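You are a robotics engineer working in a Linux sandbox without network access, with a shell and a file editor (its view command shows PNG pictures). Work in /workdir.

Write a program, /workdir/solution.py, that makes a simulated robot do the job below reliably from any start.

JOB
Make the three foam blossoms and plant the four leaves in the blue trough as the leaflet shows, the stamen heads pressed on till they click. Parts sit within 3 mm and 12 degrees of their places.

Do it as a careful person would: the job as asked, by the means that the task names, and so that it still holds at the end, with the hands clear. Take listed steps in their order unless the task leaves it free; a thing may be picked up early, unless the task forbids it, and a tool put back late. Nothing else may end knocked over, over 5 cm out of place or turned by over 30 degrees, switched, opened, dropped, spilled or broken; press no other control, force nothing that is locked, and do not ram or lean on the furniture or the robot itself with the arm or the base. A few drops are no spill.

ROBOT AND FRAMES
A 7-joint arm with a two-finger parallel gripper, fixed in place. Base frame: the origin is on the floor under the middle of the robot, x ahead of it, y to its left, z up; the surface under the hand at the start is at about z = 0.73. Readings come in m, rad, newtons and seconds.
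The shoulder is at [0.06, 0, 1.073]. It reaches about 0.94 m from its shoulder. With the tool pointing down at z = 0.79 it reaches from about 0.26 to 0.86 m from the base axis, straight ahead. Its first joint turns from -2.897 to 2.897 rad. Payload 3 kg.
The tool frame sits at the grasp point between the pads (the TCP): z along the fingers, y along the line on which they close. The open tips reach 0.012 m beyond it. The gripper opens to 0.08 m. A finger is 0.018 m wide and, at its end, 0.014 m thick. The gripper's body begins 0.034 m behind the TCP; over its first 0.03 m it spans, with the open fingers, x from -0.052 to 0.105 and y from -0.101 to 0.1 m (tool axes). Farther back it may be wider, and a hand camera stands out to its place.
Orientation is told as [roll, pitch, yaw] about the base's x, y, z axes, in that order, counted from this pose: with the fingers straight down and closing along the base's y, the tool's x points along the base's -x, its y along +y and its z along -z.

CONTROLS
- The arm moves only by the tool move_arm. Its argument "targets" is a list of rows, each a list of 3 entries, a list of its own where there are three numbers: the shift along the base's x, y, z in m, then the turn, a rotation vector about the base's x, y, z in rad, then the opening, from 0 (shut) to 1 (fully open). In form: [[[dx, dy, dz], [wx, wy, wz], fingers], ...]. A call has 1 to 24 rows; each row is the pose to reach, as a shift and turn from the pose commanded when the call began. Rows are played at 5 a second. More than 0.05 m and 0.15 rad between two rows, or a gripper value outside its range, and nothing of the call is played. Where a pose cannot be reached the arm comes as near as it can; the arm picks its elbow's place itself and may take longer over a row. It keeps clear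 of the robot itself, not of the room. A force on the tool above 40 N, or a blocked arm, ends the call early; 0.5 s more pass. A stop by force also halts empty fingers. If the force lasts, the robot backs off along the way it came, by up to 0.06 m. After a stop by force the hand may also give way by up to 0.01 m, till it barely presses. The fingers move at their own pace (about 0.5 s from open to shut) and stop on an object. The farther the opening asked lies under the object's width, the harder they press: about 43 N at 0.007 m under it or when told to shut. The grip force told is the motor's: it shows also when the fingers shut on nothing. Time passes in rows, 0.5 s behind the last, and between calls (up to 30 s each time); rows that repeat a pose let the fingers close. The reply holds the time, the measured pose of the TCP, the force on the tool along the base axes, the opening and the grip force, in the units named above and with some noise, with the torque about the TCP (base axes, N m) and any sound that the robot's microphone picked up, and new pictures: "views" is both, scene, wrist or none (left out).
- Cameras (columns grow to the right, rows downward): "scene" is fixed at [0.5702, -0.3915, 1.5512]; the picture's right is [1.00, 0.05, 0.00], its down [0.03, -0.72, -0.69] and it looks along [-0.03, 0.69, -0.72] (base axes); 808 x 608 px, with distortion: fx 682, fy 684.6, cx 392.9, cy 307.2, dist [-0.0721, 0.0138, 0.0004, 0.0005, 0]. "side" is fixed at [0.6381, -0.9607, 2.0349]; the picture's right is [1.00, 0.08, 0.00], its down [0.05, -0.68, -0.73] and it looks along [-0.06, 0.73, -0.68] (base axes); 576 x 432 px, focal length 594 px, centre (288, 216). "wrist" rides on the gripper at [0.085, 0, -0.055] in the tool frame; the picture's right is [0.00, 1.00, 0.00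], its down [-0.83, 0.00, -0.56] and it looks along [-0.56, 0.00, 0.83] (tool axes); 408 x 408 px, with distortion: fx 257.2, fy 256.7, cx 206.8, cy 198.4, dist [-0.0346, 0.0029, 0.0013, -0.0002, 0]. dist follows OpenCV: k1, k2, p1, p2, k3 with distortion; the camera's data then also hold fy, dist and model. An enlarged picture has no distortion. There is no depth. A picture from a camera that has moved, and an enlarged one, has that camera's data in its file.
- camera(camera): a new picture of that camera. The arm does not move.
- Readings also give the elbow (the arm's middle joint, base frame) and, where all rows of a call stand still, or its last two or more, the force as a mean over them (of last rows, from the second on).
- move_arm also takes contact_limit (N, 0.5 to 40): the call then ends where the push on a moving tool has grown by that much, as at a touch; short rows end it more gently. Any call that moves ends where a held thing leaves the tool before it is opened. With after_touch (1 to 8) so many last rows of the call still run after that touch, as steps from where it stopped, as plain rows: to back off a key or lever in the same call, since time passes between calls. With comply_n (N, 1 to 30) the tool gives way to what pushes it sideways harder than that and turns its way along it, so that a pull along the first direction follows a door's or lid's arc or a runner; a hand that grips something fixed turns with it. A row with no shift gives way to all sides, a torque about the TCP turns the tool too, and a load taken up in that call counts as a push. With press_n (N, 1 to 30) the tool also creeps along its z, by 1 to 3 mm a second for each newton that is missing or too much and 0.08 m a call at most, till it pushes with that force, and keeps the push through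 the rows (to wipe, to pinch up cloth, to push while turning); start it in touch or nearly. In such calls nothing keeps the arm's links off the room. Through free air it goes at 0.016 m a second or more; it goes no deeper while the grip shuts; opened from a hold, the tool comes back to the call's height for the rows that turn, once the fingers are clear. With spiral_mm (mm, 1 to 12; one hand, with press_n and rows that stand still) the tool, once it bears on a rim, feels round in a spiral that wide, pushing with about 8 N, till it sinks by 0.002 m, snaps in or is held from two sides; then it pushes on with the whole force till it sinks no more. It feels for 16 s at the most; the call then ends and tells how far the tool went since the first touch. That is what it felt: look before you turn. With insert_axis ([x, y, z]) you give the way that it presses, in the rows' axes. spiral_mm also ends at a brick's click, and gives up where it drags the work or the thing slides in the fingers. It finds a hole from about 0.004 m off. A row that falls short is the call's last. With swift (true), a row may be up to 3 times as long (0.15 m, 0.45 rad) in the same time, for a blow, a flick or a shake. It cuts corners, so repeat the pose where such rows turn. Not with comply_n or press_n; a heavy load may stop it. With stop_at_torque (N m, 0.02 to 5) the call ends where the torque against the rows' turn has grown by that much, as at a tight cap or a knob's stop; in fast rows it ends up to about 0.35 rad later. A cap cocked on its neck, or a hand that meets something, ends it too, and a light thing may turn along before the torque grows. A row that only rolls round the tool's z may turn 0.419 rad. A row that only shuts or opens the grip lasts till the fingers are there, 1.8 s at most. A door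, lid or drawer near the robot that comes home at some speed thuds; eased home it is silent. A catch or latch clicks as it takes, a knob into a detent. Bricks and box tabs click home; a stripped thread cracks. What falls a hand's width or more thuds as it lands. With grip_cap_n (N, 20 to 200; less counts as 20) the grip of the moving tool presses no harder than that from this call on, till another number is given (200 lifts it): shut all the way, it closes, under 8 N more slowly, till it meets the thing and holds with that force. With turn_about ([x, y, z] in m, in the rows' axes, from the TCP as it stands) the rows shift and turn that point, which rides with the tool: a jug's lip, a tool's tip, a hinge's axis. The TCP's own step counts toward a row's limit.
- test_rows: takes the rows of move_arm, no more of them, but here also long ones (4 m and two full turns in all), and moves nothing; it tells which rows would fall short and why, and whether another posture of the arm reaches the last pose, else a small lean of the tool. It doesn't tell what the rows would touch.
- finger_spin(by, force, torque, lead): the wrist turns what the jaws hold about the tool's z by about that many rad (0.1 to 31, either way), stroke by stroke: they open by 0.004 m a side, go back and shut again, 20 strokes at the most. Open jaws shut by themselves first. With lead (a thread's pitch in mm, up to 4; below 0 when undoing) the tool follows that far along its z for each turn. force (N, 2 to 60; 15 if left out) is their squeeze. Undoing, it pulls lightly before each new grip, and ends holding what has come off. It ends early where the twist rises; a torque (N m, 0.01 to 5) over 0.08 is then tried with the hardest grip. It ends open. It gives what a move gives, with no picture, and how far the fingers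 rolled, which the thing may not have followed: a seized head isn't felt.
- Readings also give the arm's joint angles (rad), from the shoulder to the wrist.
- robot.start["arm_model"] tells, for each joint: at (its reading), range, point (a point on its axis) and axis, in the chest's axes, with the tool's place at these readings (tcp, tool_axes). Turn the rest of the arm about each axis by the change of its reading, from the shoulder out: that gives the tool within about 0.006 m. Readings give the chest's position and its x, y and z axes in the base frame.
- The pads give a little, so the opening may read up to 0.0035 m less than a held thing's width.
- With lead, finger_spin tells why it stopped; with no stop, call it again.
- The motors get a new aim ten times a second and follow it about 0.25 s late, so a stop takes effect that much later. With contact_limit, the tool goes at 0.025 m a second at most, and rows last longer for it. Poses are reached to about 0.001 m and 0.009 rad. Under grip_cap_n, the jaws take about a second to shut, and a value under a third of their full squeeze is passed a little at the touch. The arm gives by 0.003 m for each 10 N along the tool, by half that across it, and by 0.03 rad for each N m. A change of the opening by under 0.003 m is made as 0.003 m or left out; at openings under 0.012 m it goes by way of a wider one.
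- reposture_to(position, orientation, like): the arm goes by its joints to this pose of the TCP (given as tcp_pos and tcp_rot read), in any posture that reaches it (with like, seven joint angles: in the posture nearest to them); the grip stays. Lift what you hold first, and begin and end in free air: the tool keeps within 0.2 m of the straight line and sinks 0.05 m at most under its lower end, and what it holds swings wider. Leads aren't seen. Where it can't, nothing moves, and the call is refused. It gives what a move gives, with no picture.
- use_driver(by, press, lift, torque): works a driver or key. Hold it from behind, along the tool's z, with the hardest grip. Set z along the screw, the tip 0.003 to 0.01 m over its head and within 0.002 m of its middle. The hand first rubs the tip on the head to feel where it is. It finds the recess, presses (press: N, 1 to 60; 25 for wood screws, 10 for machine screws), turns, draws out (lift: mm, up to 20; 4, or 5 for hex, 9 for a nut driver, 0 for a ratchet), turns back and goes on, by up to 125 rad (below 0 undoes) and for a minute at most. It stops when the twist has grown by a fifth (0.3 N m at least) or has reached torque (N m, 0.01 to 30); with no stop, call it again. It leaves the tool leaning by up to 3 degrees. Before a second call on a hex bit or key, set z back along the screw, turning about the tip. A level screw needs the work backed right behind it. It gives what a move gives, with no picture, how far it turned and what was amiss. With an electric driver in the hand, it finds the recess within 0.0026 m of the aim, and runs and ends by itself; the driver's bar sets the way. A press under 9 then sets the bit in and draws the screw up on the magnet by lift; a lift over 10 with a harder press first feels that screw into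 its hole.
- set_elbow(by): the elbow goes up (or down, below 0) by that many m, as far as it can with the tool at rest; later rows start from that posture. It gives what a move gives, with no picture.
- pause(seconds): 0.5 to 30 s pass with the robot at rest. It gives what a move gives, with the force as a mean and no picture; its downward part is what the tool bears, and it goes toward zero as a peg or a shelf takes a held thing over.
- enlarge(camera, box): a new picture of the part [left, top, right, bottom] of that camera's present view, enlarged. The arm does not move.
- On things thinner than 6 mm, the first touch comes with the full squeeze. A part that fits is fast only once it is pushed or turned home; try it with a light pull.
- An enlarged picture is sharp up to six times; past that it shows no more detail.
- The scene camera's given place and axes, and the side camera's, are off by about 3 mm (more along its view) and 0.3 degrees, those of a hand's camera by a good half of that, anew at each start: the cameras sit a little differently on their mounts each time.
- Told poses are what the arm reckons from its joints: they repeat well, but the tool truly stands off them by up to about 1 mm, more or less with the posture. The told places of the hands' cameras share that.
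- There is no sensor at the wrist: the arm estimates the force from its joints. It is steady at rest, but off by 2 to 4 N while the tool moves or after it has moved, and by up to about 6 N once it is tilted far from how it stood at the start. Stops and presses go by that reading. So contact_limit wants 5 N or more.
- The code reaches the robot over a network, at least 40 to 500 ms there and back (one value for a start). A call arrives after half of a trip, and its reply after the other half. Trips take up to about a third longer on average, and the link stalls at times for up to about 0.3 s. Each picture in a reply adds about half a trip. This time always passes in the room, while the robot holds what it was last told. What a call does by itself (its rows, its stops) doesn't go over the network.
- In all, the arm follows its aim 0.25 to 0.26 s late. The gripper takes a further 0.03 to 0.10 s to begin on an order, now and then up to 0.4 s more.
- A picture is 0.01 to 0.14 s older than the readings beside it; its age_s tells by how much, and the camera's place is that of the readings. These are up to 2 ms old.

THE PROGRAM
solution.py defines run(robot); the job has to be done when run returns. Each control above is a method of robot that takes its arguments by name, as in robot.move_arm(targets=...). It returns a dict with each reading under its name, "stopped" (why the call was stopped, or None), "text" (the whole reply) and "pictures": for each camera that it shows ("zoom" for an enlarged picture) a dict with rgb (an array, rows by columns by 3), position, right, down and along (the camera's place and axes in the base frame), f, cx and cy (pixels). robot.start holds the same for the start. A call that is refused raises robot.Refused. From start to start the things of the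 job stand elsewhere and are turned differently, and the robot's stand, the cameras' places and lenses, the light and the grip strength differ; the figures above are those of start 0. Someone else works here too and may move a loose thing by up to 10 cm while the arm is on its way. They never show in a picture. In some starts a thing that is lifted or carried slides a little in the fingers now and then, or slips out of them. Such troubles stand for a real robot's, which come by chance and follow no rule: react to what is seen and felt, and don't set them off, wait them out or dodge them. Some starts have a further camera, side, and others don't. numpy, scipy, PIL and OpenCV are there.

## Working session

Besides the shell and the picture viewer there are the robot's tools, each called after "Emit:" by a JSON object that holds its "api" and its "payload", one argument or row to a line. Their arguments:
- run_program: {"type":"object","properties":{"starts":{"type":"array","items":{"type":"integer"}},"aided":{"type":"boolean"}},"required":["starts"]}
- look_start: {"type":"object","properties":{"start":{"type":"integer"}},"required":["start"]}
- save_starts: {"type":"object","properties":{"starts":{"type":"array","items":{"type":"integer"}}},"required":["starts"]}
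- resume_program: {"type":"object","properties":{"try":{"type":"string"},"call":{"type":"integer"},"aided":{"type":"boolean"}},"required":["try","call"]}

Start 0 reads:
time_s: 0.0
tcp_pos: [0.2908, 0.4108, 1.0478]
tcp_rot: [0.0, 0.0, 0.001]
wrist_force: [0.0, 0.0, 0.0]
wrist_torque: [0.0, 0.0, 0.0]
grip_width: 0.08
finger_force: 0.1
joint angles: [1.051, -0.201, 0.007, 2.358, 0.002, 0.984, 1.058]
elbow: [0.0679, 0.0159, 1.3991]
chest position: [0.0, 0.0001, 1.073]
chest axes: [[1.0, 0.0, 0.0], [0.0, 1.0, 0.0], [0.0, 0.0, 1.0]]
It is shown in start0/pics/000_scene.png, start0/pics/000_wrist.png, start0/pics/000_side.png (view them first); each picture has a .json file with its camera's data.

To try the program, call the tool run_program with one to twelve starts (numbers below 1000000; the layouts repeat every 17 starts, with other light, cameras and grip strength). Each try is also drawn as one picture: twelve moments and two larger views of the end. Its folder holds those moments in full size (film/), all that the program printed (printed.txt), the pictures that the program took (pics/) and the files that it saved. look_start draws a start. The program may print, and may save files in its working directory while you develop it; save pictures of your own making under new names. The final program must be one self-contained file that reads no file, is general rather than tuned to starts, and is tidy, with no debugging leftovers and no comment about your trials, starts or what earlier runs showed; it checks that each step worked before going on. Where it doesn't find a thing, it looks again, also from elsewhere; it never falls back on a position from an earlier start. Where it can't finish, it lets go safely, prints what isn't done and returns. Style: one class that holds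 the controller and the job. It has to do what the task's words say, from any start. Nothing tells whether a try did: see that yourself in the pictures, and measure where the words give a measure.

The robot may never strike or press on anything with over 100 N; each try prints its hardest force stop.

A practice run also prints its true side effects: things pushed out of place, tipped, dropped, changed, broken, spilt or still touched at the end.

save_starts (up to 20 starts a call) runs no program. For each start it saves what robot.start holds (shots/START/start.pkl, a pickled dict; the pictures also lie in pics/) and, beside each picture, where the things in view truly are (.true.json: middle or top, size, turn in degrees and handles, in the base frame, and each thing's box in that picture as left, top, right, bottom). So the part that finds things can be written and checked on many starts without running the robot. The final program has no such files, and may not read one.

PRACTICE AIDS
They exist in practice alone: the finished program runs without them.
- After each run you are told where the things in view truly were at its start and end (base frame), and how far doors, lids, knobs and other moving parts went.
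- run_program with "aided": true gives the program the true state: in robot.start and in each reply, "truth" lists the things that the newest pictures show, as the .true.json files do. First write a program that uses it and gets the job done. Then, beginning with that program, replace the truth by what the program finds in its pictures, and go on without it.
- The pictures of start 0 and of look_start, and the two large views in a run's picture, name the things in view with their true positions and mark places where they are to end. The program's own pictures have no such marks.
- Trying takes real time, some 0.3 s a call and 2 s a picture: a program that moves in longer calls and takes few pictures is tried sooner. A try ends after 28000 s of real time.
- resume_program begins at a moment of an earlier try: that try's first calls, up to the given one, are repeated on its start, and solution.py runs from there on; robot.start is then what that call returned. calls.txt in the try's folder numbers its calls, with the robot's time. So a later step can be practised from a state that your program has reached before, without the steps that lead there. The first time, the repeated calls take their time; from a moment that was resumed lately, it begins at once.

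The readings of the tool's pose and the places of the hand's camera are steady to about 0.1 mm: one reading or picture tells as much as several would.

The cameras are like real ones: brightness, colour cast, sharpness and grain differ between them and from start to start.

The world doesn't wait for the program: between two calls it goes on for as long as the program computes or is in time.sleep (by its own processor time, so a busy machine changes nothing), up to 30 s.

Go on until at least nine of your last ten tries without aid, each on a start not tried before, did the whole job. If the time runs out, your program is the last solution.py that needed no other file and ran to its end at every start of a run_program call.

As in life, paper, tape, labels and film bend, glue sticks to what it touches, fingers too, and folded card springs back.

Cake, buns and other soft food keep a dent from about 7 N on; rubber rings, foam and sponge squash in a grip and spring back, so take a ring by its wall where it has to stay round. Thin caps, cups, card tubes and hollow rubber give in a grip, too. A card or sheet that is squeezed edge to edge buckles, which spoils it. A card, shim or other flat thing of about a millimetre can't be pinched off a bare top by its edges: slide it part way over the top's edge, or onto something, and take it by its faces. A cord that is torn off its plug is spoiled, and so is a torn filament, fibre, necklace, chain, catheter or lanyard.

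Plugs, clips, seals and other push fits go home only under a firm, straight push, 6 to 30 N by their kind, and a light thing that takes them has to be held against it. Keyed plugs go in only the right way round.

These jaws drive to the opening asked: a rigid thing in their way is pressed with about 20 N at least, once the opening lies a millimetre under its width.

```bash
cd /workdir; ls -laR . | head -50; for f in start0/pics/*.json; do echo $f; cat $f; echo; done; nproc; free -g; python3 -c "import cv2, scipy, numpy; print(cv2.__version__, scipy.__version__, numpy.__version__)"
```

```text
.:
total 16
drwxr-xr-x  4 agent agent 4096 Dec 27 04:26 .
drwxr-xr-x 22 root  root  4096 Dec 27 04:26 ..
drwxr-xr-x  2 agent agent 4096 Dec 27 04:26 pics
drwxr-xr-x  3 agent agent 4096 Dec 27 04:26 start0

./pics:
total 8
drwxr-xr-x 2 agent agent 4096 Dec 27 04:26 .
drwxr-xr-x 4 agent agent 4096 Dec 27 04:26 ..

./start0:
total 12
drwxr-xr-x 3 agent agent 4096 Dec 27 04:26 .
drwxr-xr-x 4 agent agent 4096 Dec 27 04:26 ..
drwxr-xr-x 2 agent agent 4096 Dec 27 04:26 pics

./start0/pics:
total 1328
drwxr-xr-x 2 agent agent   4096 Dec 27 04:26 .
drwxr-xr-x 3 agent agent   4096 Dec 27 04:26 ..
-rw-r--r-- 1 agent agent    275 Jan  1  1970 000_scene.json
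-rw-r--r-- 1 agent agent 703464 Jan  1  1970 000_scene.png
-rw-r--r-- 1 agent agent    198 Jan  1  1970 000_side.json
-rw-r--r-- 1 agent agent 381418 Jan  1  1970 000_side.png
-rw-r--r-- 1 agent agent    266 Jan  1  1970 000_wrist.json
-rw-r--r-- 1 agent agent 247493 Jan  1  1970 000_wrist.png
start0/pics/000_scene.json
{"position": [0.5702, -0.3915, 1.5512], "right": [0.9988, 0.0484, 0.0], "down": [0.0349, -0.7203, -0.6928], "along": [-0.0335, 0.692, -0.7211], "f": 682.0, "cx": 392.9, "cy": 307.2, "fy": 684.6, "dist": [-0.0721, 0.0138, 0.0004, 0.0005, 0], "model": "radial", "age_s": 0.085}
start0/pics/000_side.json
{"position": [0.6381, -0.9607, 2.0349], "right": [0.9971, 0.0758, 0.0], "down": [0.0519, -0.6822, -0.7294], "along": [-0.0553, 0.7273, -0.6841], "f": 593.5, "cx": 288.0, "cy": 216.0, "age_s": 0.047}
start0/pics/000_wrist.json
{"position": [0.2049, 0.4111, 1.1034], "right": [0.0001, 1.0, -0.0], "down": [0.8263, 0.0, 0.5632], "along": [0.5632, -0.0, -0.8263], "f": 257.2, "cx": 206.8, "cy": 198.4, "fy": 256.7, "dist": [-0.0346, 0.0029, 0.0013, -0.0002, 0], "model": "radial", "age_s": 0.049}
2
               total        used        free      shared  buff/cache   available
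Mem:               3           0           3           0           0           3
Swap:              0           0           0
4.12.0 1.16.1 2.3.5
```

View /workdir/start0/pics/000_scene.png

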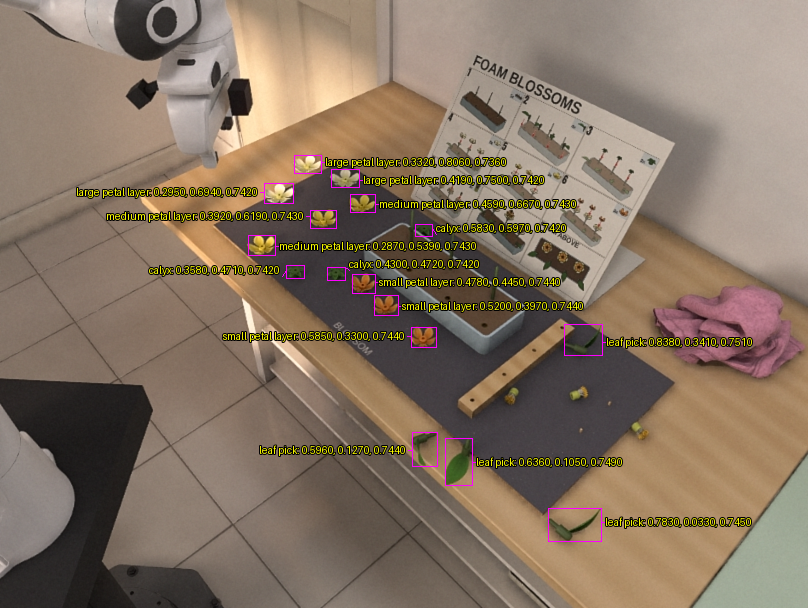

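View /workdir/start0/pics/000_wrist.png

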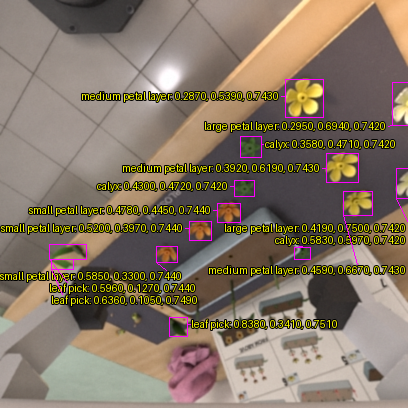

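View /workdir/start0/pics/000_side.png

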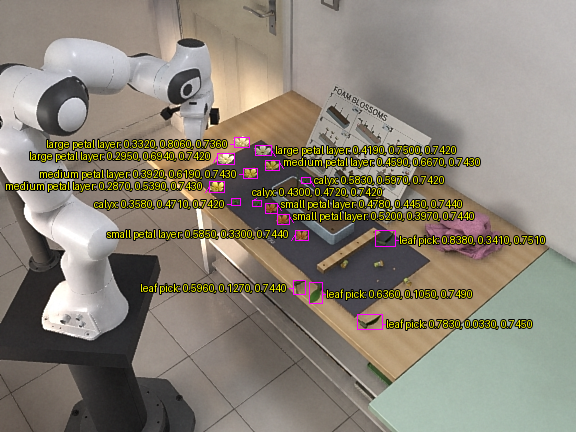

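Emit:
{"api": "save_starts", "payload": {
  "starts": [0,1,2,3,4,5,6,7,8,9,10,11,12,13,14,15,16]
}}

```text
shots/0: start.pkl, pics/000_scene.true.json, pics/000_wrist.true.json, pics/000_side.true.json
shots/1: start.pkl, pics/000_scene.true.json, pics/000_wrist.true.json, pics/000_side.true.json
shots/2: start.pkl, pics/000_scene.true.json, pics/000_wrist.true.json, pics/000_side.true.json
shots/3: start.pkl, pics/000_scene.true.json, pics/000_wrist.true.json, pics/000_side.true.json
shots/4: start.pkl, pics/000_scene.true.json, pics/000_wrist.true.json, pics/000_side.true.json
shots/5: start.pkl, pics/000_scene.true.json, pics/000_wrist.true.json, pics/000_side.true.json
shots/6: start.pkl, pics/000_scene.true.json, pics/000_wrist.true.json, pics/000_side.true.json
shots/7: start.pkl, pics/000_scene.true.json, pics/000_wrist.true.json, pics/000_side.true.json
shots/8: start.pkl, pics/000_scene.true.json, pics/000_wrist.true.json, pics/000_side.true.json
shots/9: start.pkl, pics/000_scene.true.json, pics/000_wrist.true.json, pics/000_side.true.json
shots/10: start.pkl, pics/000_scene.true.json, pics/000_wrist.true.json, pics/000_side.true.json
shots/11: start.pkl, pics/000_scene.true.json, pics/000_wrist.true.json, pics/000_side.true.json
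shots/12: start.pkl, pics/000_scene.true.json, pics/000_wrist.true.json, pics/000_side.true.json
shots/13: start.pkl, pics/000_scene.true.json, pics/000_wrist.true.json, pics/000_side.true.json
shots/14: start.pkl, pics/000_scene.true.json, pics/000_wrist.true.json, pics/000_side.true.json
shots/15: start.pkl, pics/000_scene.true.json, pics/000_wrist.true.json, pics/000_side.true.json
shots/16: start.pkl, pics/000_scene.true.json, pics/000_wrist.true.json, pics/000_side.true.json
```

```bash
cd /workdir; cat > solution.py <<'EOF'
import numpy as np, cv2
def run(robot):
    print({k:(v if k not in('pictures',) else list(v)) for k,v in robot.start.items()})
    for box in ([420,40,690,310],[440,60,570,190],[500,80,630,210],[560,110,690,240],[420,130,550,260],[470,150,600,280],[520,180,650,310],[370,190,540,360],[440,300,670,470],[400,410,620,560],[230,140,450,360]):
        r=robot.enlarge(camera='scene',box=box)
        print(r['text'])
EOF
```

```text
(no output)
```

Emit:
{"api": "run_program", "payload": {
  "starts": [0],
  "aided": true
}}

```text
start 0: the program ran to its end; ended at 5 s after 11 calls; force stops 0; side effects: none; picture: runs/002_start0/film.png
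truly, at the start (base frame, m): calyx middle [0.358, 0.471, 0.742], turned -120.0 degrees; large petal layer middle [0.419, 0.75, 0.742], turned -120.0 degrees; medium petal layer middle [0.287, 0.539, 0.743], turned 120.0 degrees; small petal layer middle [0.478, 0.445, 0.744], turned -141.0 degrees; calyx middle [0.43, 0.472, 0.742], turned 124.0 degrees; large petal layer middle [0.295, 0.694, 0.742], turned 26.0 degrees; medium petal layer middle [0.392, 0.619, 0.743], turned -11.0 degrees; small petal layer middle [0.52, 0.397, 0.744], turned 140.0 degrees; calyx middle [0.583, 0.597, 0.742], turned 15.0 degrees; large petal layer middle [0.332, 0.806, 0.736], turned -136.0 degrees; medium petal layer middle [0.459, 0.667, 0.743], turned -138.0 degrees; small petal layer middle [0.585, 0.33, 0.744], turned 55.0 degrees; leaf pick middle [0.596, 0.127, 0.744], turned -65.0 degrees; leaf pick middle [0.783, 0.033, 0.745], turned 45.0 degrees; leaf pick middle [0.636, 0.105, 0.749], turned -119.0 degrees; leaf pick middle [0.838, 0.341, 0.751], turned 64.0 degrees
truly, at the end (base frame, m): calyx middle [0.358, 0.471, 0.742], turned -120.0 degrees; large petal layer middle [0.419, 0.75, 0.742], turned -120.0 degrees; medium petal layer middle [0.287, 0.539, 0.743], turned 120.0 degrees; small petal layer middle [0.478, 0.445, 0.744], turned -141.0 degrees; calyx middle [0.43, 0.472, 0.742], turned 124.0 degrees; large petal layer middle [0.295, 0.694, 0.742], turned 26.0 degrees; medium petal layer middle [0.392, 0.619, 0.743], turned -11.0 degrees; small petal layer middle [0.52, 0.397, 0.744], turned 140.0 degrees; calyx middle [0.583, 0.597, 0.742], turned 15.0 degrees; large petal layer middle [0.332, 0.806, 0.736], turned -136.0 degrees; medium petal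 layer middle [0.459, 0.667, 0.743], turned -138.0 degrees; small petal layer middle [0.585, 0.33, 0.744], turned 55.0 degrees; leaf pick middle [0.596, 0.127, 0.744], turned -65.0 degrees; leaf pick middle [0.783, 0.033, 0.745], turned 45.0 degrees; leaf pick middle [0.636, 0.105, 0.749], turned -119.0 degrees; leaf pick middle [0.838, 0.341, 0.751], turned 64.0 degrees
751]}, {'name': 'calyx', 'centre': [0.583, 0.597, 0.742], 'size': [0.031, 0.033, 0.012], 'yaw': 15.0, 'tilt': 0, 'foot_top_z': [0.736, 0.748]}, {'name': 'large petal layer', 'centre': [0.332, 0.806, 0.736], 'size': [0.056, 0.057, 0.013], 'yaw': -136.0, 'tilt': 0, 'foot_top_z': [0.73, 0.743]}, {'name': 'medium petal layer', 'centre': [0.459, 0.667, 0.743], 'size': [0.048, 0.049, 0.014], 'yaw': -138.0, 'tilt': 0, 'foot_top_z': [0.736, 0.75]}, {'name': 'small petal layer', 'centre': [0.585, 0.33, 0.744], 'size': [0.039, 0.04, 0.015], 'yaw': 55.0, 'tilt': 0, 'foot_top_z': [0.736, 0.751]}, {'name': 'leaf pick', 'centre': [0.596, 0.127, 0.744], 'size': [0.061, 0.027, 0.042], 'yaw': -65.0, 'tilt': 90, 'foot_top_z': [0.721, 0.767]}, {'name': 'leaf pick', 'centre': [0.783, 0.033, 0.745], 'size': [0.061, 0.027, 0.042], 'yaw': 45.0, 'tilt': 90, 'foot_top_z': [0.721, 0.768]}, {'name': 'leaf pick', 'centre': [0.636, 0.105, 0.749], 'size': [0.061, 0.027, 0.042], 'yaw': -119.0, 'tilt': 172, 'foot_top_z': [0.724, 0.774]}, {'name': 'leaf pick', 'centre': [0.838, 0.341, 0.751], 'size': [0.061, 0.027, 0.042], 'yaw': 64.0, 'tilt': 90, 'foot_top_z': [0.727, 0.774]}], 'pictures': ['scene', 'wrist', 'side'], 'arm_model': {'at': [1.05121, -0.20001, 0.00768, 2.35829, 0.00122, 0.98402, 1.05715], 'range': [[-2.86234, 2.86234], [-1.72788, 1.72788], [-2.86234, 2.86234], [0.10472, 3.03687], [-2.86234, 2.86234], [-0.57596, 3.12414], [-3.64774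, 2.07694]], 'point': [[0.06, 0.0, 0.0], [0.06, 0.0, 0.0], [0.0288, -0.0545, 0.3097], [0.0684, 0.016, 0.3261], [0.2476, 0.3344, 0.1819], [0.2476, 0.3344, 0.1819], [0.2907, 0.411, 0.0749]], 'axis': [[0.0, 0.0, 1.0], [-0.8681, 0.4965, 0.0], [-0.0987, -0.1725, 0.98], [-0.8718, 0.4899, -0.0015], [0.4085, 0.7252, -0.5542], [-0.8715, 0.4905, -0.0005], [0.0002, -0.0007, -1.0]], 'slides': [False, False, False, False, False, False, False], 'tcp': [0.2908, 0.4109, -0.0251], 'tool_axes': [[-1.0, -0.001, -0.0002], [-0.001, 1.0, -0.0007], [0.0002, -0.0007, -1.0]]}}
2.21 times; it has an f, cx and cy of its own
4.59 times; it has an f, cx and cy of its own
4.58 times; it has an f, cx and cy of its own
4.58 times; it has an f, cx and cy of its own
4.65 times; it has an f, cx and cy of its own
4.64 times; it has an f, cx and cy of its own
4.65 times; it has an f, cx and cy of its own
3.58 times; it has an f, cx and cy of its own
3.45 times; it has an f, cx and cy of its own
3.61 times; it has an f, cx and cy of its own
2.76 times; it has an f, cx and cy of its own
```

```bash
cd /workdir; ls -R runs | head -60; cat runs/002_start0/printed.txt | head -c 5000; echo; cat shots/0/pics/000_scene.true.json | head -c 3000; cat runs/002_start0/calls.txt
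```

```text
runs:
002_start0

runs/002_start0:
calls.txt
film
film.png
pics
printed.txt
solution.py

runs/002_start0/film:
00_0s.png
01_0s.png
02_0s.png
03_5s.png
04_5s.png
05_5s.png
06_5s.png
07_5s.png
08_5s.png
09_5s.png
10_5s.png
11_5s.png

runs/002_start0/pics:
000_scene.json
000_scene.png
000_side.json
000_side.png
000_wrist.json
000_wrist.png
001_zoom.json
001_zoom.png
002_zoom.json
002_zoom.png
003_zoom.json
003_zoom.png
004_zoom.json
004_zoom.png
005_zoom.json
005_zoom.png
006_zoom.json
006_zoom.png
007_zoom.json
007_zoom.png
008_zoom.json
008_zoom.png
009_zoom.json
009_zoom.png
010_zoom.json
010_zoom.png
011_zoom.json
011_zoom.png
{'stopped': None, 'text': 'time_s: 0.0\ntcp_pos: [0.2908, 0.4108, 1.0478]\ntcp_rot: [0.0, 0.0, 0.001]\nwrist_force: [0.0, 0.0, 0.0]\nwrist_torque: [0.0, 0.0, 0.0]\ngrip_width: 0.08\nfinger_force: 0.1\njoint angles: [1.051, -0.201, 0.007, 2.358, 0.002, 0.984, 1.058]\nelbow: [0.0679, 0.0159, 1.3991]\nchest position: [0.0, 0.0001, 1.073]\nchest axes: [[1.0, 0.0, 0.0], [0.0, 1.0, 0.0], [0.0, 0.0, 1.0]]', 'time_s': 0.0, 'tcp_pos': [0.2908, 0.4108, 1.0478], 'tcp_rot': [0.0, 0.0, 0.001], 'wrist_force': [0.0, 0.0, 0.0], 'wrist_torque': [0.0, 0.0, 0.0], 'grip_width': 0.08, 'finger_force': 0.1, 'joint angles': [1.051, -0.201, 0.007, 2.358, 0.002, 0.984, 1.058], 'elbow': [0.0679, 0.0159, 1.3991], 'chest position': [0.0, 0.0001, 1.073], 'chest axes': [[1.0, 0.0, 0.0], [0.0, 1.0, 0.0], [0.0, 0.0, 1.0]], 'truth': [{'name': 'calyx', 'centre': [0.358, 0.471, 0.742], 'size': [0.031, 0.033, 0.012], 'yaw': -120.0, 'tilt': 0, 'foot_top_z': [0.736, 0.748]}, {'name': 'large petal layer', 'centre': [0.419, 0.75, 0.742], 'size': [0.056, 0.057, 0.013], 'yaw': -120.0, 'tilt': 0, 'foot_top_z': [0.736, 0.749]}, {'name': 'medium petal layer', 'centre': [0.287, 0.539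, 0.743], 'size': [0.048, 0.049, 0.014], 'yaw': 120.0, 'tilt': 0, 'foot_top_z': [0.736, 0.75]}, {'name': 'small petal layer', 'centre': [0.478, 0.445, 0.744], 'size': [0.039, 0.04, 0.015], 'yaw': -141.0, 'tilt': 0, 'foot_top_z': [0.736, 0.751]}, {'name': 'calyx', 'centre': [0.43, 0.472, 0.742], 'size': [0.031, 0.033, 0.012], 'yaw': 124.0, 'tilt': 0, 'foot_top_z': [0.736, 0.748]}, {'name': 'large petal layer', 'centre': [0.295, 0.694, 0.742], 'size': [0.056, 0.057, 0.013], 'yaw': 26.0, 'tilt': 0, 'foot_top_z': [0.736, 0.749]}, {'name': 'medium petal layer', 'centre': [0.392, 0.619, 0.743], 'size': [0.048, 0.049, 0.014], 'yaw': -11.0, 'tilt': 0, 'foot_top_z': [0.736, 0.75]}, {'name': 'small petal layer', 'centre': [0.52, 0.397, 0.744], 'size': [0.039, 0.04, 0.015], 'yaw': 140.0, 'tilt': 0, 'foot_top_z': [0.736, 0.751]}, {'name': 'calyx', 'centre': [0.583, 0.597, 0.742], 'size': [0.031, 0.033, 0.012], 'yaw': 15.0, 'tilt': 0, 'foot_top_z': [0.736, 0.748]}, {'name': 'large petal layer', 'centre': [0.332, 0.806, 0.736], 'size': [0.056, 0.057, 0.013], 'yaw': -136.0, 'tilt': 0, 'foot_top_z': [0.73, 0.743]}, {'name': 'medium petal layer', 'centre': [0.459, 0.667, 0.743], 'size': [0.048, 0.049, 0.014], 'yaw': -138.0, 'tilt': 0, 'foot_top_z': [0.736, 0.75]}, {'name': 'small petal layer', 'centre': [0.585, 0.33, 0.744], 'size': [0.039, 0.04, 0.015], 'yaw': 55.0, 'tilt': 0, 'foot_top_z': [0.736, 0.751]}, {'name': 'leaf pick', 'centre': [0.596, 0.127, 0.744], 'size': [0.061, 0.027, 0.042], 'yaw': -65.0, 'tilt': 90, 'foot_top_z': [0.721, 0.767]}, {'name': 'leaf pick', 'centre': [0.783, 0.033, 0.745], 'size': [0.061, 0.027, 0.042], 'yaw': 45.0, 'tilt': 90, 'foot_top_z': [0.721, 0.768]}, {'name': 'leaf pick', 'centre': [0.636, 0.105, 0.749], 'size': [0.061, 0.027, 0.042], 'yaw': -119.0,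 'tilt': 172, 'foot_top_z': [0.724, 0.774]}, {'name': 'leaf pick', 'centre': [0.838, 0.341, 0.751], 'size': [0.061, 0.027, 0.042], 'yaw': 64.0, 'tilt': 90, 'foot_top_z': [0.727, 0.774]}], 'pictures': ['scene', 'wrist', 'side'], 'arm_model': {'at': [1.05121, -0.20001, 0.00768, 2.35829, 0.00122, 0.98402, 1.05715], 'range': [[-2.86234, 2.86234], [-1.72788, 1.72788], [-2.86234, 2.86234], [0.10472, 3.03687], [-2.86234, 2.86234], [-0.57596, 3.12414], [-3.64774, 2.07694]], 'point': [[0.06, 0.0, 0.0], [0.06, 0.0, 0.0], [0.0288, -0.0545, 0.3097], [0.0684, 0.016, 0.3261], [0.2476, 0.3344, 0.1819], [0.2476, 0.3344, 0.1819], [0.2907, 0.411, 0.0749]], 'axis': [[0.0, 0.0, 1.0], [-0.8681, 0.4965, 0.0], [-0.0987, -0.1725, 0.98], [-0.8718, 0.4899, -0.0015], [0.4085, 0.7252, -0.5542], [-0.8715, 0.4905, -0.0005], [0.0002, -0.0007, -1.0]], 'slides': [False, False, False, False, False, False, False], 'tcp': [0.2908, 0.4109, -0.0251], 'tool_axes': [[-1.0, -0.001, -0.0002], [-0.001, 1.0, -0.0007], [0.0002, -0.0007, -1.0]]}}
2.21 times; it has an f, cx and cy of its own
4.59 times; it has an f, cx and cy of its own
4.58 times; it has an f, cx and cy of its own
4.58 times; it has an f, cx and cy of its own
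4.65 times; it has an f, cx and cy of its own
4.64 times; it has an f, cx and cy of its own
4.65 times; it has an f, cx and cy of its own
3.58 times; it has an f, cx and cy of its own
3.45 times; it has an f, cx and cy of its own
3.61 times; it has an f, cx and cy of its own
2.76 times; it has an f, cx and cy of its own

{"time_s": 0.0, "things": [{"name": "calyx", "centre": [0.358, 0.471, 0.742], "size": [0.031, 0.033, 0.012], "yaw": -120.0, "tilt": 0, "foot_top_z": [0.736, 0.748], "box": [286, 265, 304, 278]}, {"name": "large petal layer", "centre": [0.419, 0.75, 0.742], "size": [0.056, 0.057, 0.013], "yaw": -120.0, "tilt": 0, "foot_top_z": [0.736, 0.749], "box": [331, 169, 359, 187]}, {"name": "medium petal layer", "centre": [0.287, 0.539, 0.743], "size": [0.048, 0.049, 0.014], "yaw": 120.0, "tilt": 0, "foot_top_z": [0.736, 0.75], "box": [248, 235, 275, 255]}, {"name": "small petal layer", "centre": [0.478, 0.445, 0.744], "size": [0.039, 0.04, 0.015], "yaw": -141.0, "tilt": 0, "foot_top_z": [0.736, 0.751], "box": [352, 274, 375, 293]}, {"name": "calyx", "centre": [0.43, 0.472, 0.742], "size": [0.031, 0.033, 0.012], "yaw": 124.0, "tilt": 0, "foot_top_z": [0.736, 0.748], "box": [327, 267, 345, 280]}, {"name": "large petal layer", "centre": [0.295, 0.694, 0.742], "size": [0.056, 0.057, 0.013], "yaw": 26.0, "tilt": 0, "foot_top_z": [0.736, 0.749], "box": [264, 183, 293, 203]}, {"name": "medium petal layer", "centre": [0.392, 0.619, 0.743], "size": [0.048, 0.049, 0.014], "yaw": -11.0, "tilt": 0, "foot_top_z": [0.736, 0.75], "box": [310, 210, 336, 228]}, {"name": "small petal layer", "centre": [0.52, 0.397, 0.744], "size": [0.039, 0.04, 0.015], "yaw": 140.0, "tilt": 0, "foot_top_z": [0.736, 0.751], "box": [374, 295, 398, 315]}, {"name": "calyx", "centre": [0.583, 0.597, 0.742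], "size": [0.031, 0.033, 0.012], "yaw": 15.0, "tilt": 0, "foot_top_z": [0.736, 0.748], "box": [415, 224, 432, 236]}, {"name": "large petal layer", "centre": [0.332, 0.806, 0.736], "size": [0.056, 0.057, 0.013], "yaw": -136.0, "tilt": 0, "foot_top_z": [0.73, 0.743], "box": [294, 155, 321, 173]}, {"name": "medium petal layer", "centre": [0.459, 0.667, 0.743], "size": [0.048, 0.049, 0.014], "yaw": -138.0, "tilt": 0, "foot_top_z": [0.736, 0.75], "box": [350, 194, 375, 212]}, {"name": "small petal layer", "centre": [0.585, 0.33, 0.744], "size": [0.039, 0.04, 0.015], "yaw": 55.0, "tilt": 0, "foot_top_z": [0.736, 0.751], "box": [411, 327, 436, 347]}, {"name": "leaf pick", "centre": [0.596, 0.127, 0.744], "size": [0.061, 0.027, 0.042], "yaw": -65.0, "tilt": 90, "foot_top_z": [0.721, 0.767], "box": [412, 432, 437, 466]}, {"name": "leaf pick", "centre": [0.783, 0.033, 0.745], "size": [0.061, 0.027, 0.042], "yaw": 45.0, "tilt": 90, "foot_top_z": [0.721, 0.768], "box": [548, 508, 601, 541]}, {"name": "leaf pick", "centre": [0.636, 0.105, 0.749], "size": [0.061, 0.027, 0.042], "yaw": -119.0, "tilt": 172, "foot_top_z": [0.724, 0.774], "box": [445, 438, 472, 485]}, {"name": "leaf pick", "centre": [0.838, 0.341, 0.751], "size": [0.061, 0.027, 0.042], "yaw": 64.0, "tilt": 90, "foot_top_z": [0.727, 0.774], "box": [564, 324, 602, 355]}]}1 0.2 s enlarge
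2 0.7 s enlarge
3 1.2 s enlarge
4 1.7 s enlarge
5 2.1 s enlarge
6 2.6 s enlarge
7 3.1 s enlarge
8 3.6 s enlarge
9 4.1 s enlarge
10 4.6 s enlarge
11 5.0 s enlarge
```

View /workdir/runs/002_start0/pics/001_zoom.png

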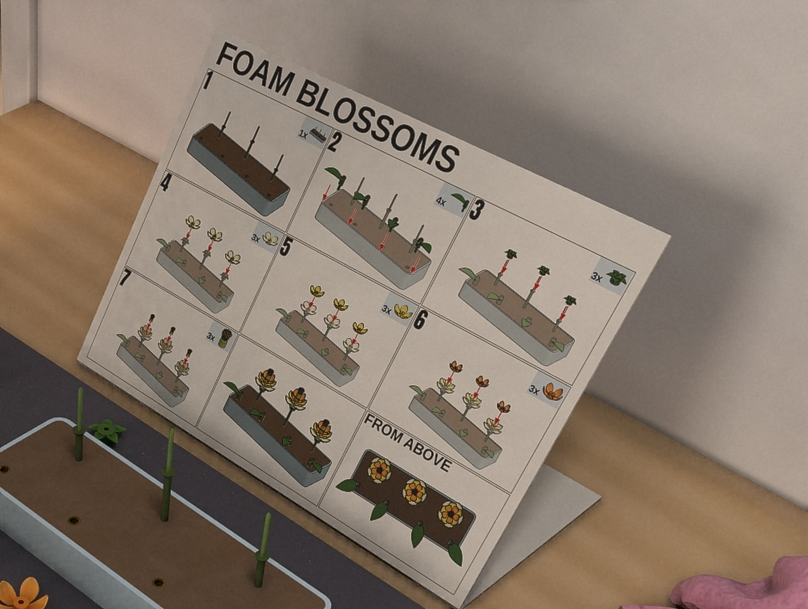

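View /workdir/runs/002_start0/pics/008_zoom.png

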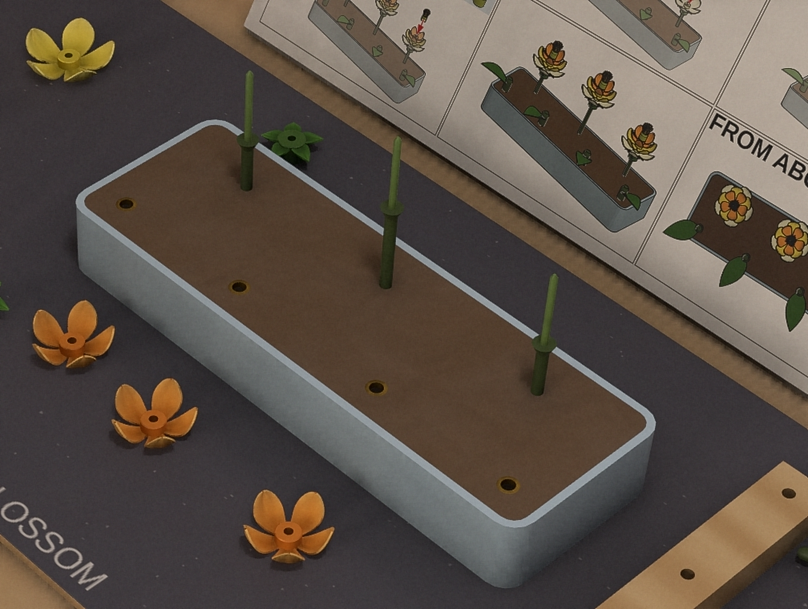

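View /workdir/runs/002_start0/pics/009_zoom.png

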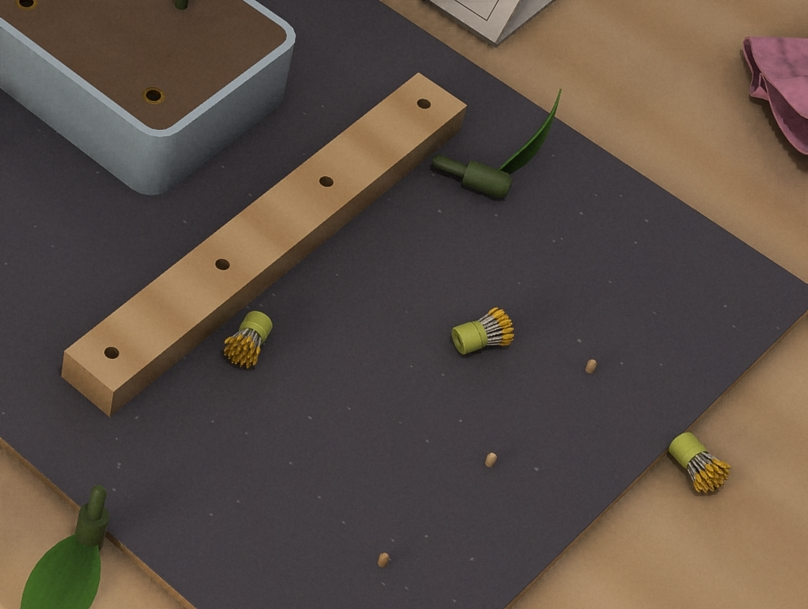

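View /workdir/runs/002_start0/pics/010_zoom.png

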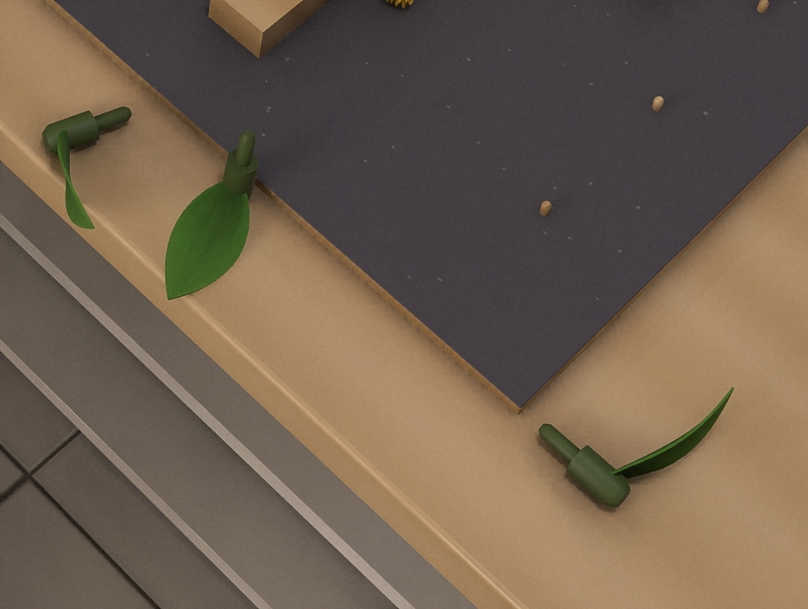

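View /workdir/runs/002_start0/film.png

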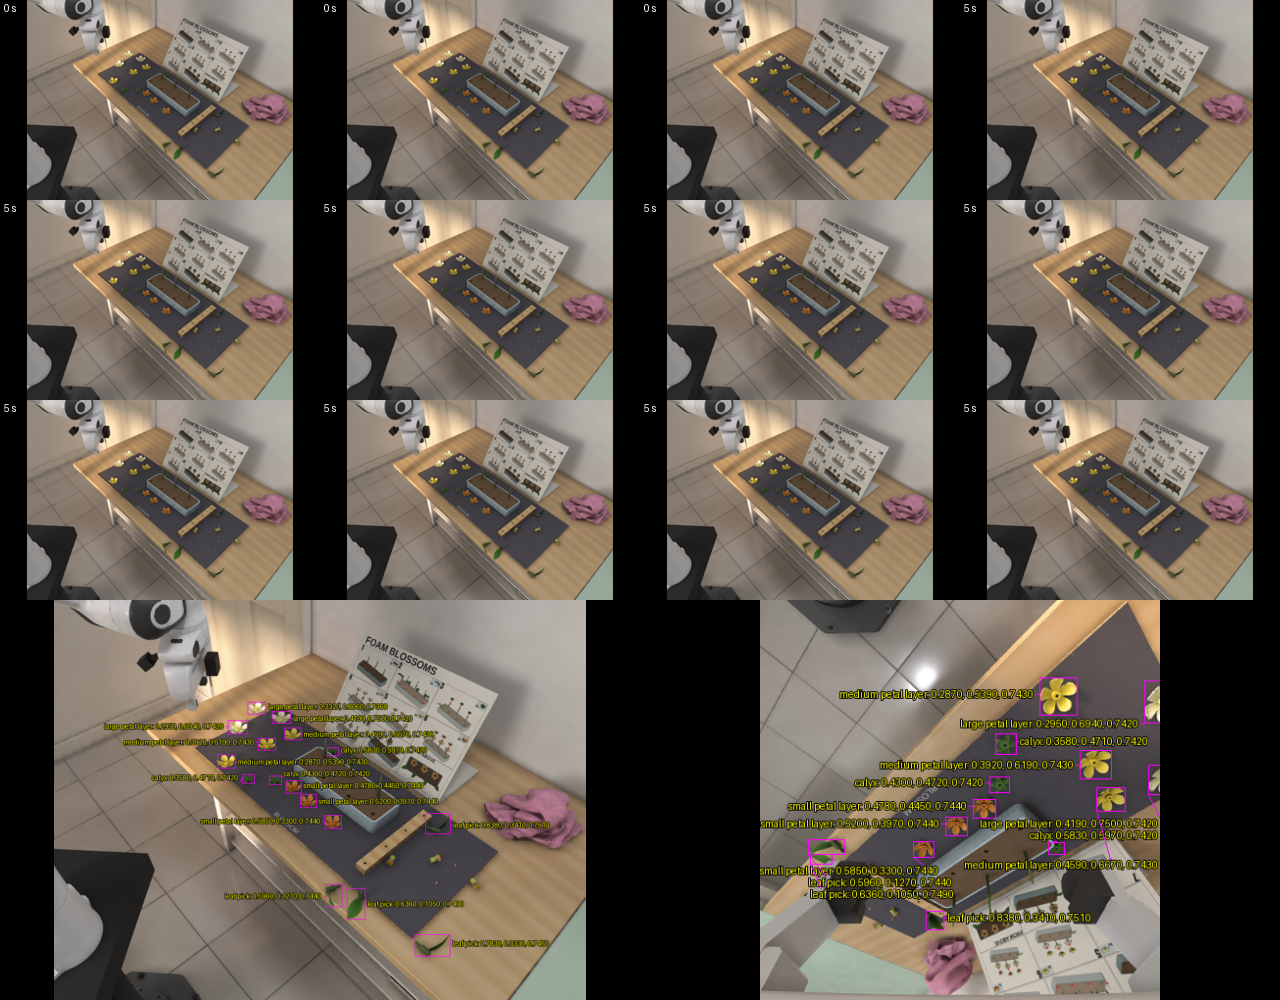

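```bash
cd /workdir; cat > mont.py <<'EOF'
import sys, cv2, numpy as np
def mont(files,out,cols,scale=1.0):
    ims=[cv2.imread(f) if isinstance(f,str) else f for f in files]
    ims=[cv2.resize(i,None,fx=scale,fy=scale,interpolation=cv2.INTER_AREA if scale<1 else cv2.INTER_CUBIC) for i in ims]
    h=max(i.shape[0] for i in ims); w=max(i.shape[1] for i in ims)
    rows=(len(ims)+cols-1)//cols
    M=np.zeros((rows*h,cols*w,3),np.uint8)
    for k,i in enumerate(ims):
        M[k//cols*h:k//cols*h+i.shape[0],k%cols*w:k%cols*w+i.shape[1]]=i
    cv2.imwrite(out,M)
if __name__=='__main__':
    mont(sys.argv[4:],sys.argv[1],int(sys.argv[2]),float(sys.argv[3]))
EOF
mkdir -p v; ls shots/1/pics; python3 mont.py v/a.png 2 1 shots/{1,2,3,4}/pics/000_scene.png;python3 mont.py v/b.png 2 1 shots/{5,6,7,8}/pics/000_scene.png;python3 mont.py v/c.png 2 1 shots/{9,10,11,12}/pics/000_scene.png;python3 mont.py v/d.png 2 1 shots/{13,14,15,16}/pics/000_scene.png
python3 - <<'EOF'
import pickle,json
for s in range(17):
    d=pickle.load(open(f'shots/{s}/start.pkl','rb'))
    p=d['pictures']['scene']
    print(s,d['tcp_pos'],d['tcp_rot'],d['chest position'],p['position'],p['along'],p['f'],p['rgb'].shape,d['pictures']['wrist']['f'],d['pictures']['wrist']['rgb'].shape)
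    t=json.load(open(f'shots/{s}/pics/000_scene.true.json'))['things']
    print('   ',[(x['name'][:2],x['tilt']) for x in t], set(x['name'] for x in t)-{'calyx','leaf pick','large petal layer','small petal layer','medium petal layer'})
EOF
```

```text
000_scene.json
000_scene.png
000_scene.true.json
000_side.json
000_side.png
000_side.true.json
000_wrist.json
000_wrist.png
000_wrist.true.json
0 [0.2908, 0.4108, 1.0478] [0.0, 0.0, 0.001] [0.0, 0.0001, 1.073] [ 0.5702 -0.3915  1.5512] [-0.0335  0.692  -0.7211] 682.0 (608, 808, 3) 257.2 (408, 408, 3)
    [('ca', 0), ('la', 0), ('me', 0), ('sm', 0), ('ca', 0), ('la', 0), ('me', 0), ('sm', 0), ('ca', 0), ('la', 0), ('me', 0), ('sm', 0), ('le', 90), ('le', 90), ('le', 172), ('le', 90)] set()
1 [0.343, 0.4423, 1.052] [0.0, 0.0, 0.0] [0.0, -0.0001, 1.073] [ 0.6494 -0.608   1.8734] [-0.1011  0.6271 -0.7723] 767.0 (608, 808, 3) 257.2 (408, 408, 3)
    [('ca', 0), ('la', 0), ('me', 0), ('sm', 0), ('ca', 0), ('la', 0), ('me', 0), ('sm', 0), ('ca', 0), ('la', 0), ('me', 0), ('sm', 0), ('le', 27), ('le', 90), ('le', 90), ('le', 160)] set()
2 [0.3822, 0.4089, 1.0067] [0.0, 0.0, 0.0] [-0.0, -0.0001, 1.0731] [-0.4661  0.4221  1.568 ] [ 0.6914  0.0494 -0.7208] 729.6 (608, 808, 3) 257.2 (408, 408, 3)
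    [('ca', 0), ('la', 0), ('me', 0), ('sm', 0), ('ca', 0), ('la', 10), ('me', 0), ('sm', 0), ('ca', 0), ('la', 9), ('me', 4), ('sm', 0), ('le', 90), ('le', 96), ('le', 90), ('le', 90)] set()
3 [0.4496, 0.0197, 1.0373] [0.0, 0.004, 0.002] [-0.0, 0.0001, 1.0731] [-0.6077  0.4772  1.7334] [ 0.7252 -0.1421 -0.6737] 767.0 (608, 808, 3) 257.2 (408, 408, 3)
    [('ca', 0), ('la', 0), ('me', 0), ('sm', 0), ('ca', 0), ('la', 0), ('me', 0), ('sm', 0), ('ca', 0), ('la', 0), ('me', 0), ('sm', 0), ('le', 53), ('le', 90), ('le', 30), ('le', 2)] set()
4 [0.3948, 0.3965, 1.0051] [0.0, 0.0, 0.0] [-0.0002, 0.0, 1.0731] [ 0.8359 -0.4092  1.4413] [-0.3152  0.668  -0.6741] 637.1 (608, 808, 3) 257.2 (408, 408, 3)
    [('ca', 0), ('la', 0), ('me', 16), ('sm', 0), ('ca', 0), ('la', 0), ('me', 0), ('sm', 0), ('ca', 0), ('la', 0), ('me', 0), ('sm', 0), ('le', 148), ('le', 90), ('le', 90), ('le', 73)] set()
5 [0.5465, -0.0603, 1.0784] [0.0, -0.002, 0.002] [-0.0, 0.0001, 1.073] [ 0.3588 -0.8288  1.5784] [ 0.0641  0.8321 -0.5509] 767.0 (608, 808, 3) 257.2 (408, 408, 3)
    [('ca', 0), ('la', 0), ('me', 0), ('sm', 0), ('ca', 0), ('la', 0), ('me', 0), ('sm', 0), ('ca', 0), ('la', 0), ('me', 0), ('sm', 0), ('le', 50), ('le', 161), ('le', 90), ('le', 90)] set()
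6 [0.4832, -0.0871, 0.9957] [0.0, 0.0, 0.0] [-0.0, -0.0001, 1.0728] [-0.1269  0.69    1.4593] [ 0.6203 -0.3699 -0.6916] 625.1 (608, 808, 3) 257.2 (408, 408, 3)
    [('ca', 0), ('la', 0), ('me', 0), ('sm', 0), ('ca', 0), ('la', 0), ('me', 5), ('sm', 0), ('ca', 0), ('la', 0), ('me', 0), ('sm', 0), ('le', 90), ('le', 90), ('le', 90), ('le', 75)] set()
7 [0.4223, 0.0576, 1.0375] [0.0, 0.0, 0.0] [-0.0, -0.0001, 1.073] [-0.2796  0.6679  1.5484] [ 0.6222 -0.2805 -0.7309] 643.7 (608, 808, 3) 257.2 (408, 408, 3)
    [('ca', 0), ('la', 0), ('me', 0), ('sm', 0), ('ca', 0), ('la', 0), ('me', 3), ('sm', 0), ('ca', 0), ('la', 0), ('me', 0), ('sm', 0), ('le', 57), ('le', 81), ('le', 90), ('le', 45)] set()
8 [0.2674, 0.4147, 1.0663] [0.0, -0.002, 0.002] [0.0001, -0.0, 1.0731] [ 0.696  -0.6096  1.8629] [-0.1096  0.6355 -0.7643] 767.0 (608, 808, 3) 257.2 (408, 408, 3)
    [('ca', 0), ('la', 0), ('me', 7), ('sm', 0), ('ca', 0), ('la', 0), ('me', 0), ('sm', 0), ('ca', 0), ('la', 22), ('me', 0), ('sm', 0), ('le', 90), ('le', 54), ('le', 90), ('le', 90)] set()
9 [0.1442, 0.5093, 0.9985] [0.0, 0.0, 0.0] [0.0001, -0.0001, 1.0729] [ 0.5153 -0.2711  1.6811] [-0.1019  0.5915 -0.7998] 734.9 (608, 808, 3) 257.2 (408, 408, 3)
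    [('ca', 0), ('la', 0), ('me', 11), ('sm', 0), ('ca', 0), ('la', 0), ('me', 0), ('sm', 0), ('ca', 0), ('la', 0), ('me', 23), ('sm', 0), ('le', 90), ('le', 90), ('le', 172), ('le', 75)] set()
10 [0.2776, 0.3829, 0.9899] [0.0, 0.0, 0.0] [0.0002, 0.0, 1.0729] [ 0.5839 -0.435   1.44  ] [-0.0324  0.7669 -0.6409] 654.3 (608, 808, 3) 257.2 (408, 408, 3)
    [('ca', 0), ('la', 0), ('me', 0), ('sm', 0), ('ca', 0), ('la', 13), ('me', 0), ('sm', 0), ('ca', 0), ('la', 0), ('me', 0), ('sm', 0), ('le', 43), ('le', 93), ('le', 90), ('le', 90)] set()
11 [0.3792, 0.3026, 1.0679] [0.0, 0.0, 0.0] [-0.0001, -0.0, 1.073] [-0.2981  0.6414  1.4487] [ 0.6921 -0.3019 -0.6556] 637.1 (608, 808, 3) 257.2 (408, 408, 3)
    [('ca', 0), ('la', 24), ('me', 0), ('sm', 0), ('ca', 0), ('la', 0), ('me', 0), ('sm', 0), ('ca', 0), ('la', 9), ('me', 0), ('sm', 0), ('le', 90), ('le', 90), ('le', 160), ('le', 90)] set()
12 [0.0836, 0.5094, 1.0775] [0.0, 0.0, 0.0] [-0.0001, -0.0, 1.0729] [ 0.5922 -0.2053  1.5789] [-0.2573  0.5835 -0.7703] 622.8 (608, 808, 3) 257.2 (408, 408, 3)
    [('ca', 0), ('la', 0), ('me', 0), ('sm', 0), ('ca', 0), ('la', 0), ('me', 15), ('sm', 0), ('ca', 0), ('la', 0), ('me', 0), ('sm', 0), ('le', 90), ('le', 29), ('le', 24), ('le', 90)] set()
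13 [0.2103, 0.4123, 1.0597] [0.0, -0.002, 0.0] [0.0002, 0.0001, 1.073] [ 0.4831 -0.3461  1.6341] [ 0.0775  0.6328 -0.7704] 705.3 (608, 808, 3) 257.2 (408, 408, 3)
    [('ca', 0), ('la', 0), ('me', 13), ('sm', 0), ('ca', 0), ('la', 0), ('me', 9), ('sm', 0), ('ca', 0), ('la', 0), ('me', 0), ('sm', 0), ('le', 90), ('le', 31), ('le', 90), ('le', 90)] set()
14 [0.3919, 0.286, 1.0316] [0.0, 0.0, 0.0] [-0.0, 0.0, 1.073] [ 0.7169 -0.2767  1.6369] [-0.1708  0.5621 -0.8093] 656.7 (608, 808, 3) 257.2 (408, 408, 3)
    [('ca', 0), ('la', 0), ('me', 16), ('sm', 0), ('ca', 0), ('la', 0), ('me', 0), ('sm', 0), ('ca', 0), ('la', 0), ('me', 6), ('sm', 0), ('le', 90), ('le', 2), ('le', 90), ('le', 83)] set()
15 [0.245, 0.4864, 1.0419] [0.0, 0.0, 0.001] [0.0002, -0.0001, 1.0731] [-0.4225  0.197   1.6101] [ 0.5056  0.327  -0.7984] 650.2 (608, 808, 3) 257.2 (408, 408, 3)
    [('ca', 0), ('la', 0), ('me', 6), ('sm', 0), ('ca', 0), ('la', 17), ('me', 2), ('sm', 0), ('ca', 0), ('la', 0), ('me', 0), ('sm', 0), ('le', 90), ('le', 96), ('le', 26), ('le', 90)] set()
16 [0.267, 0.3211, 1.0116] [-0.002, 0.0, 0.005] [0.0001, -0.0, 1.0731] [ 0.4008 -0.7711  1.6763] [ 0.06    0.7694 -0.636 ] 767.0 (608, 808, 3) 257.2 (408, 408, 3)
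    [('ca', 0), ('la', 0), ('me', 0), ('sm', 0), ('ca', 0), ('la', 0), ('me', 14), ('sm', 0), ('ca', 0), ('la', 0), ('me', 5), ('sm', 0), ('le', 30), ('le', 74), ('le', 31), ('le', 90)] set()
```

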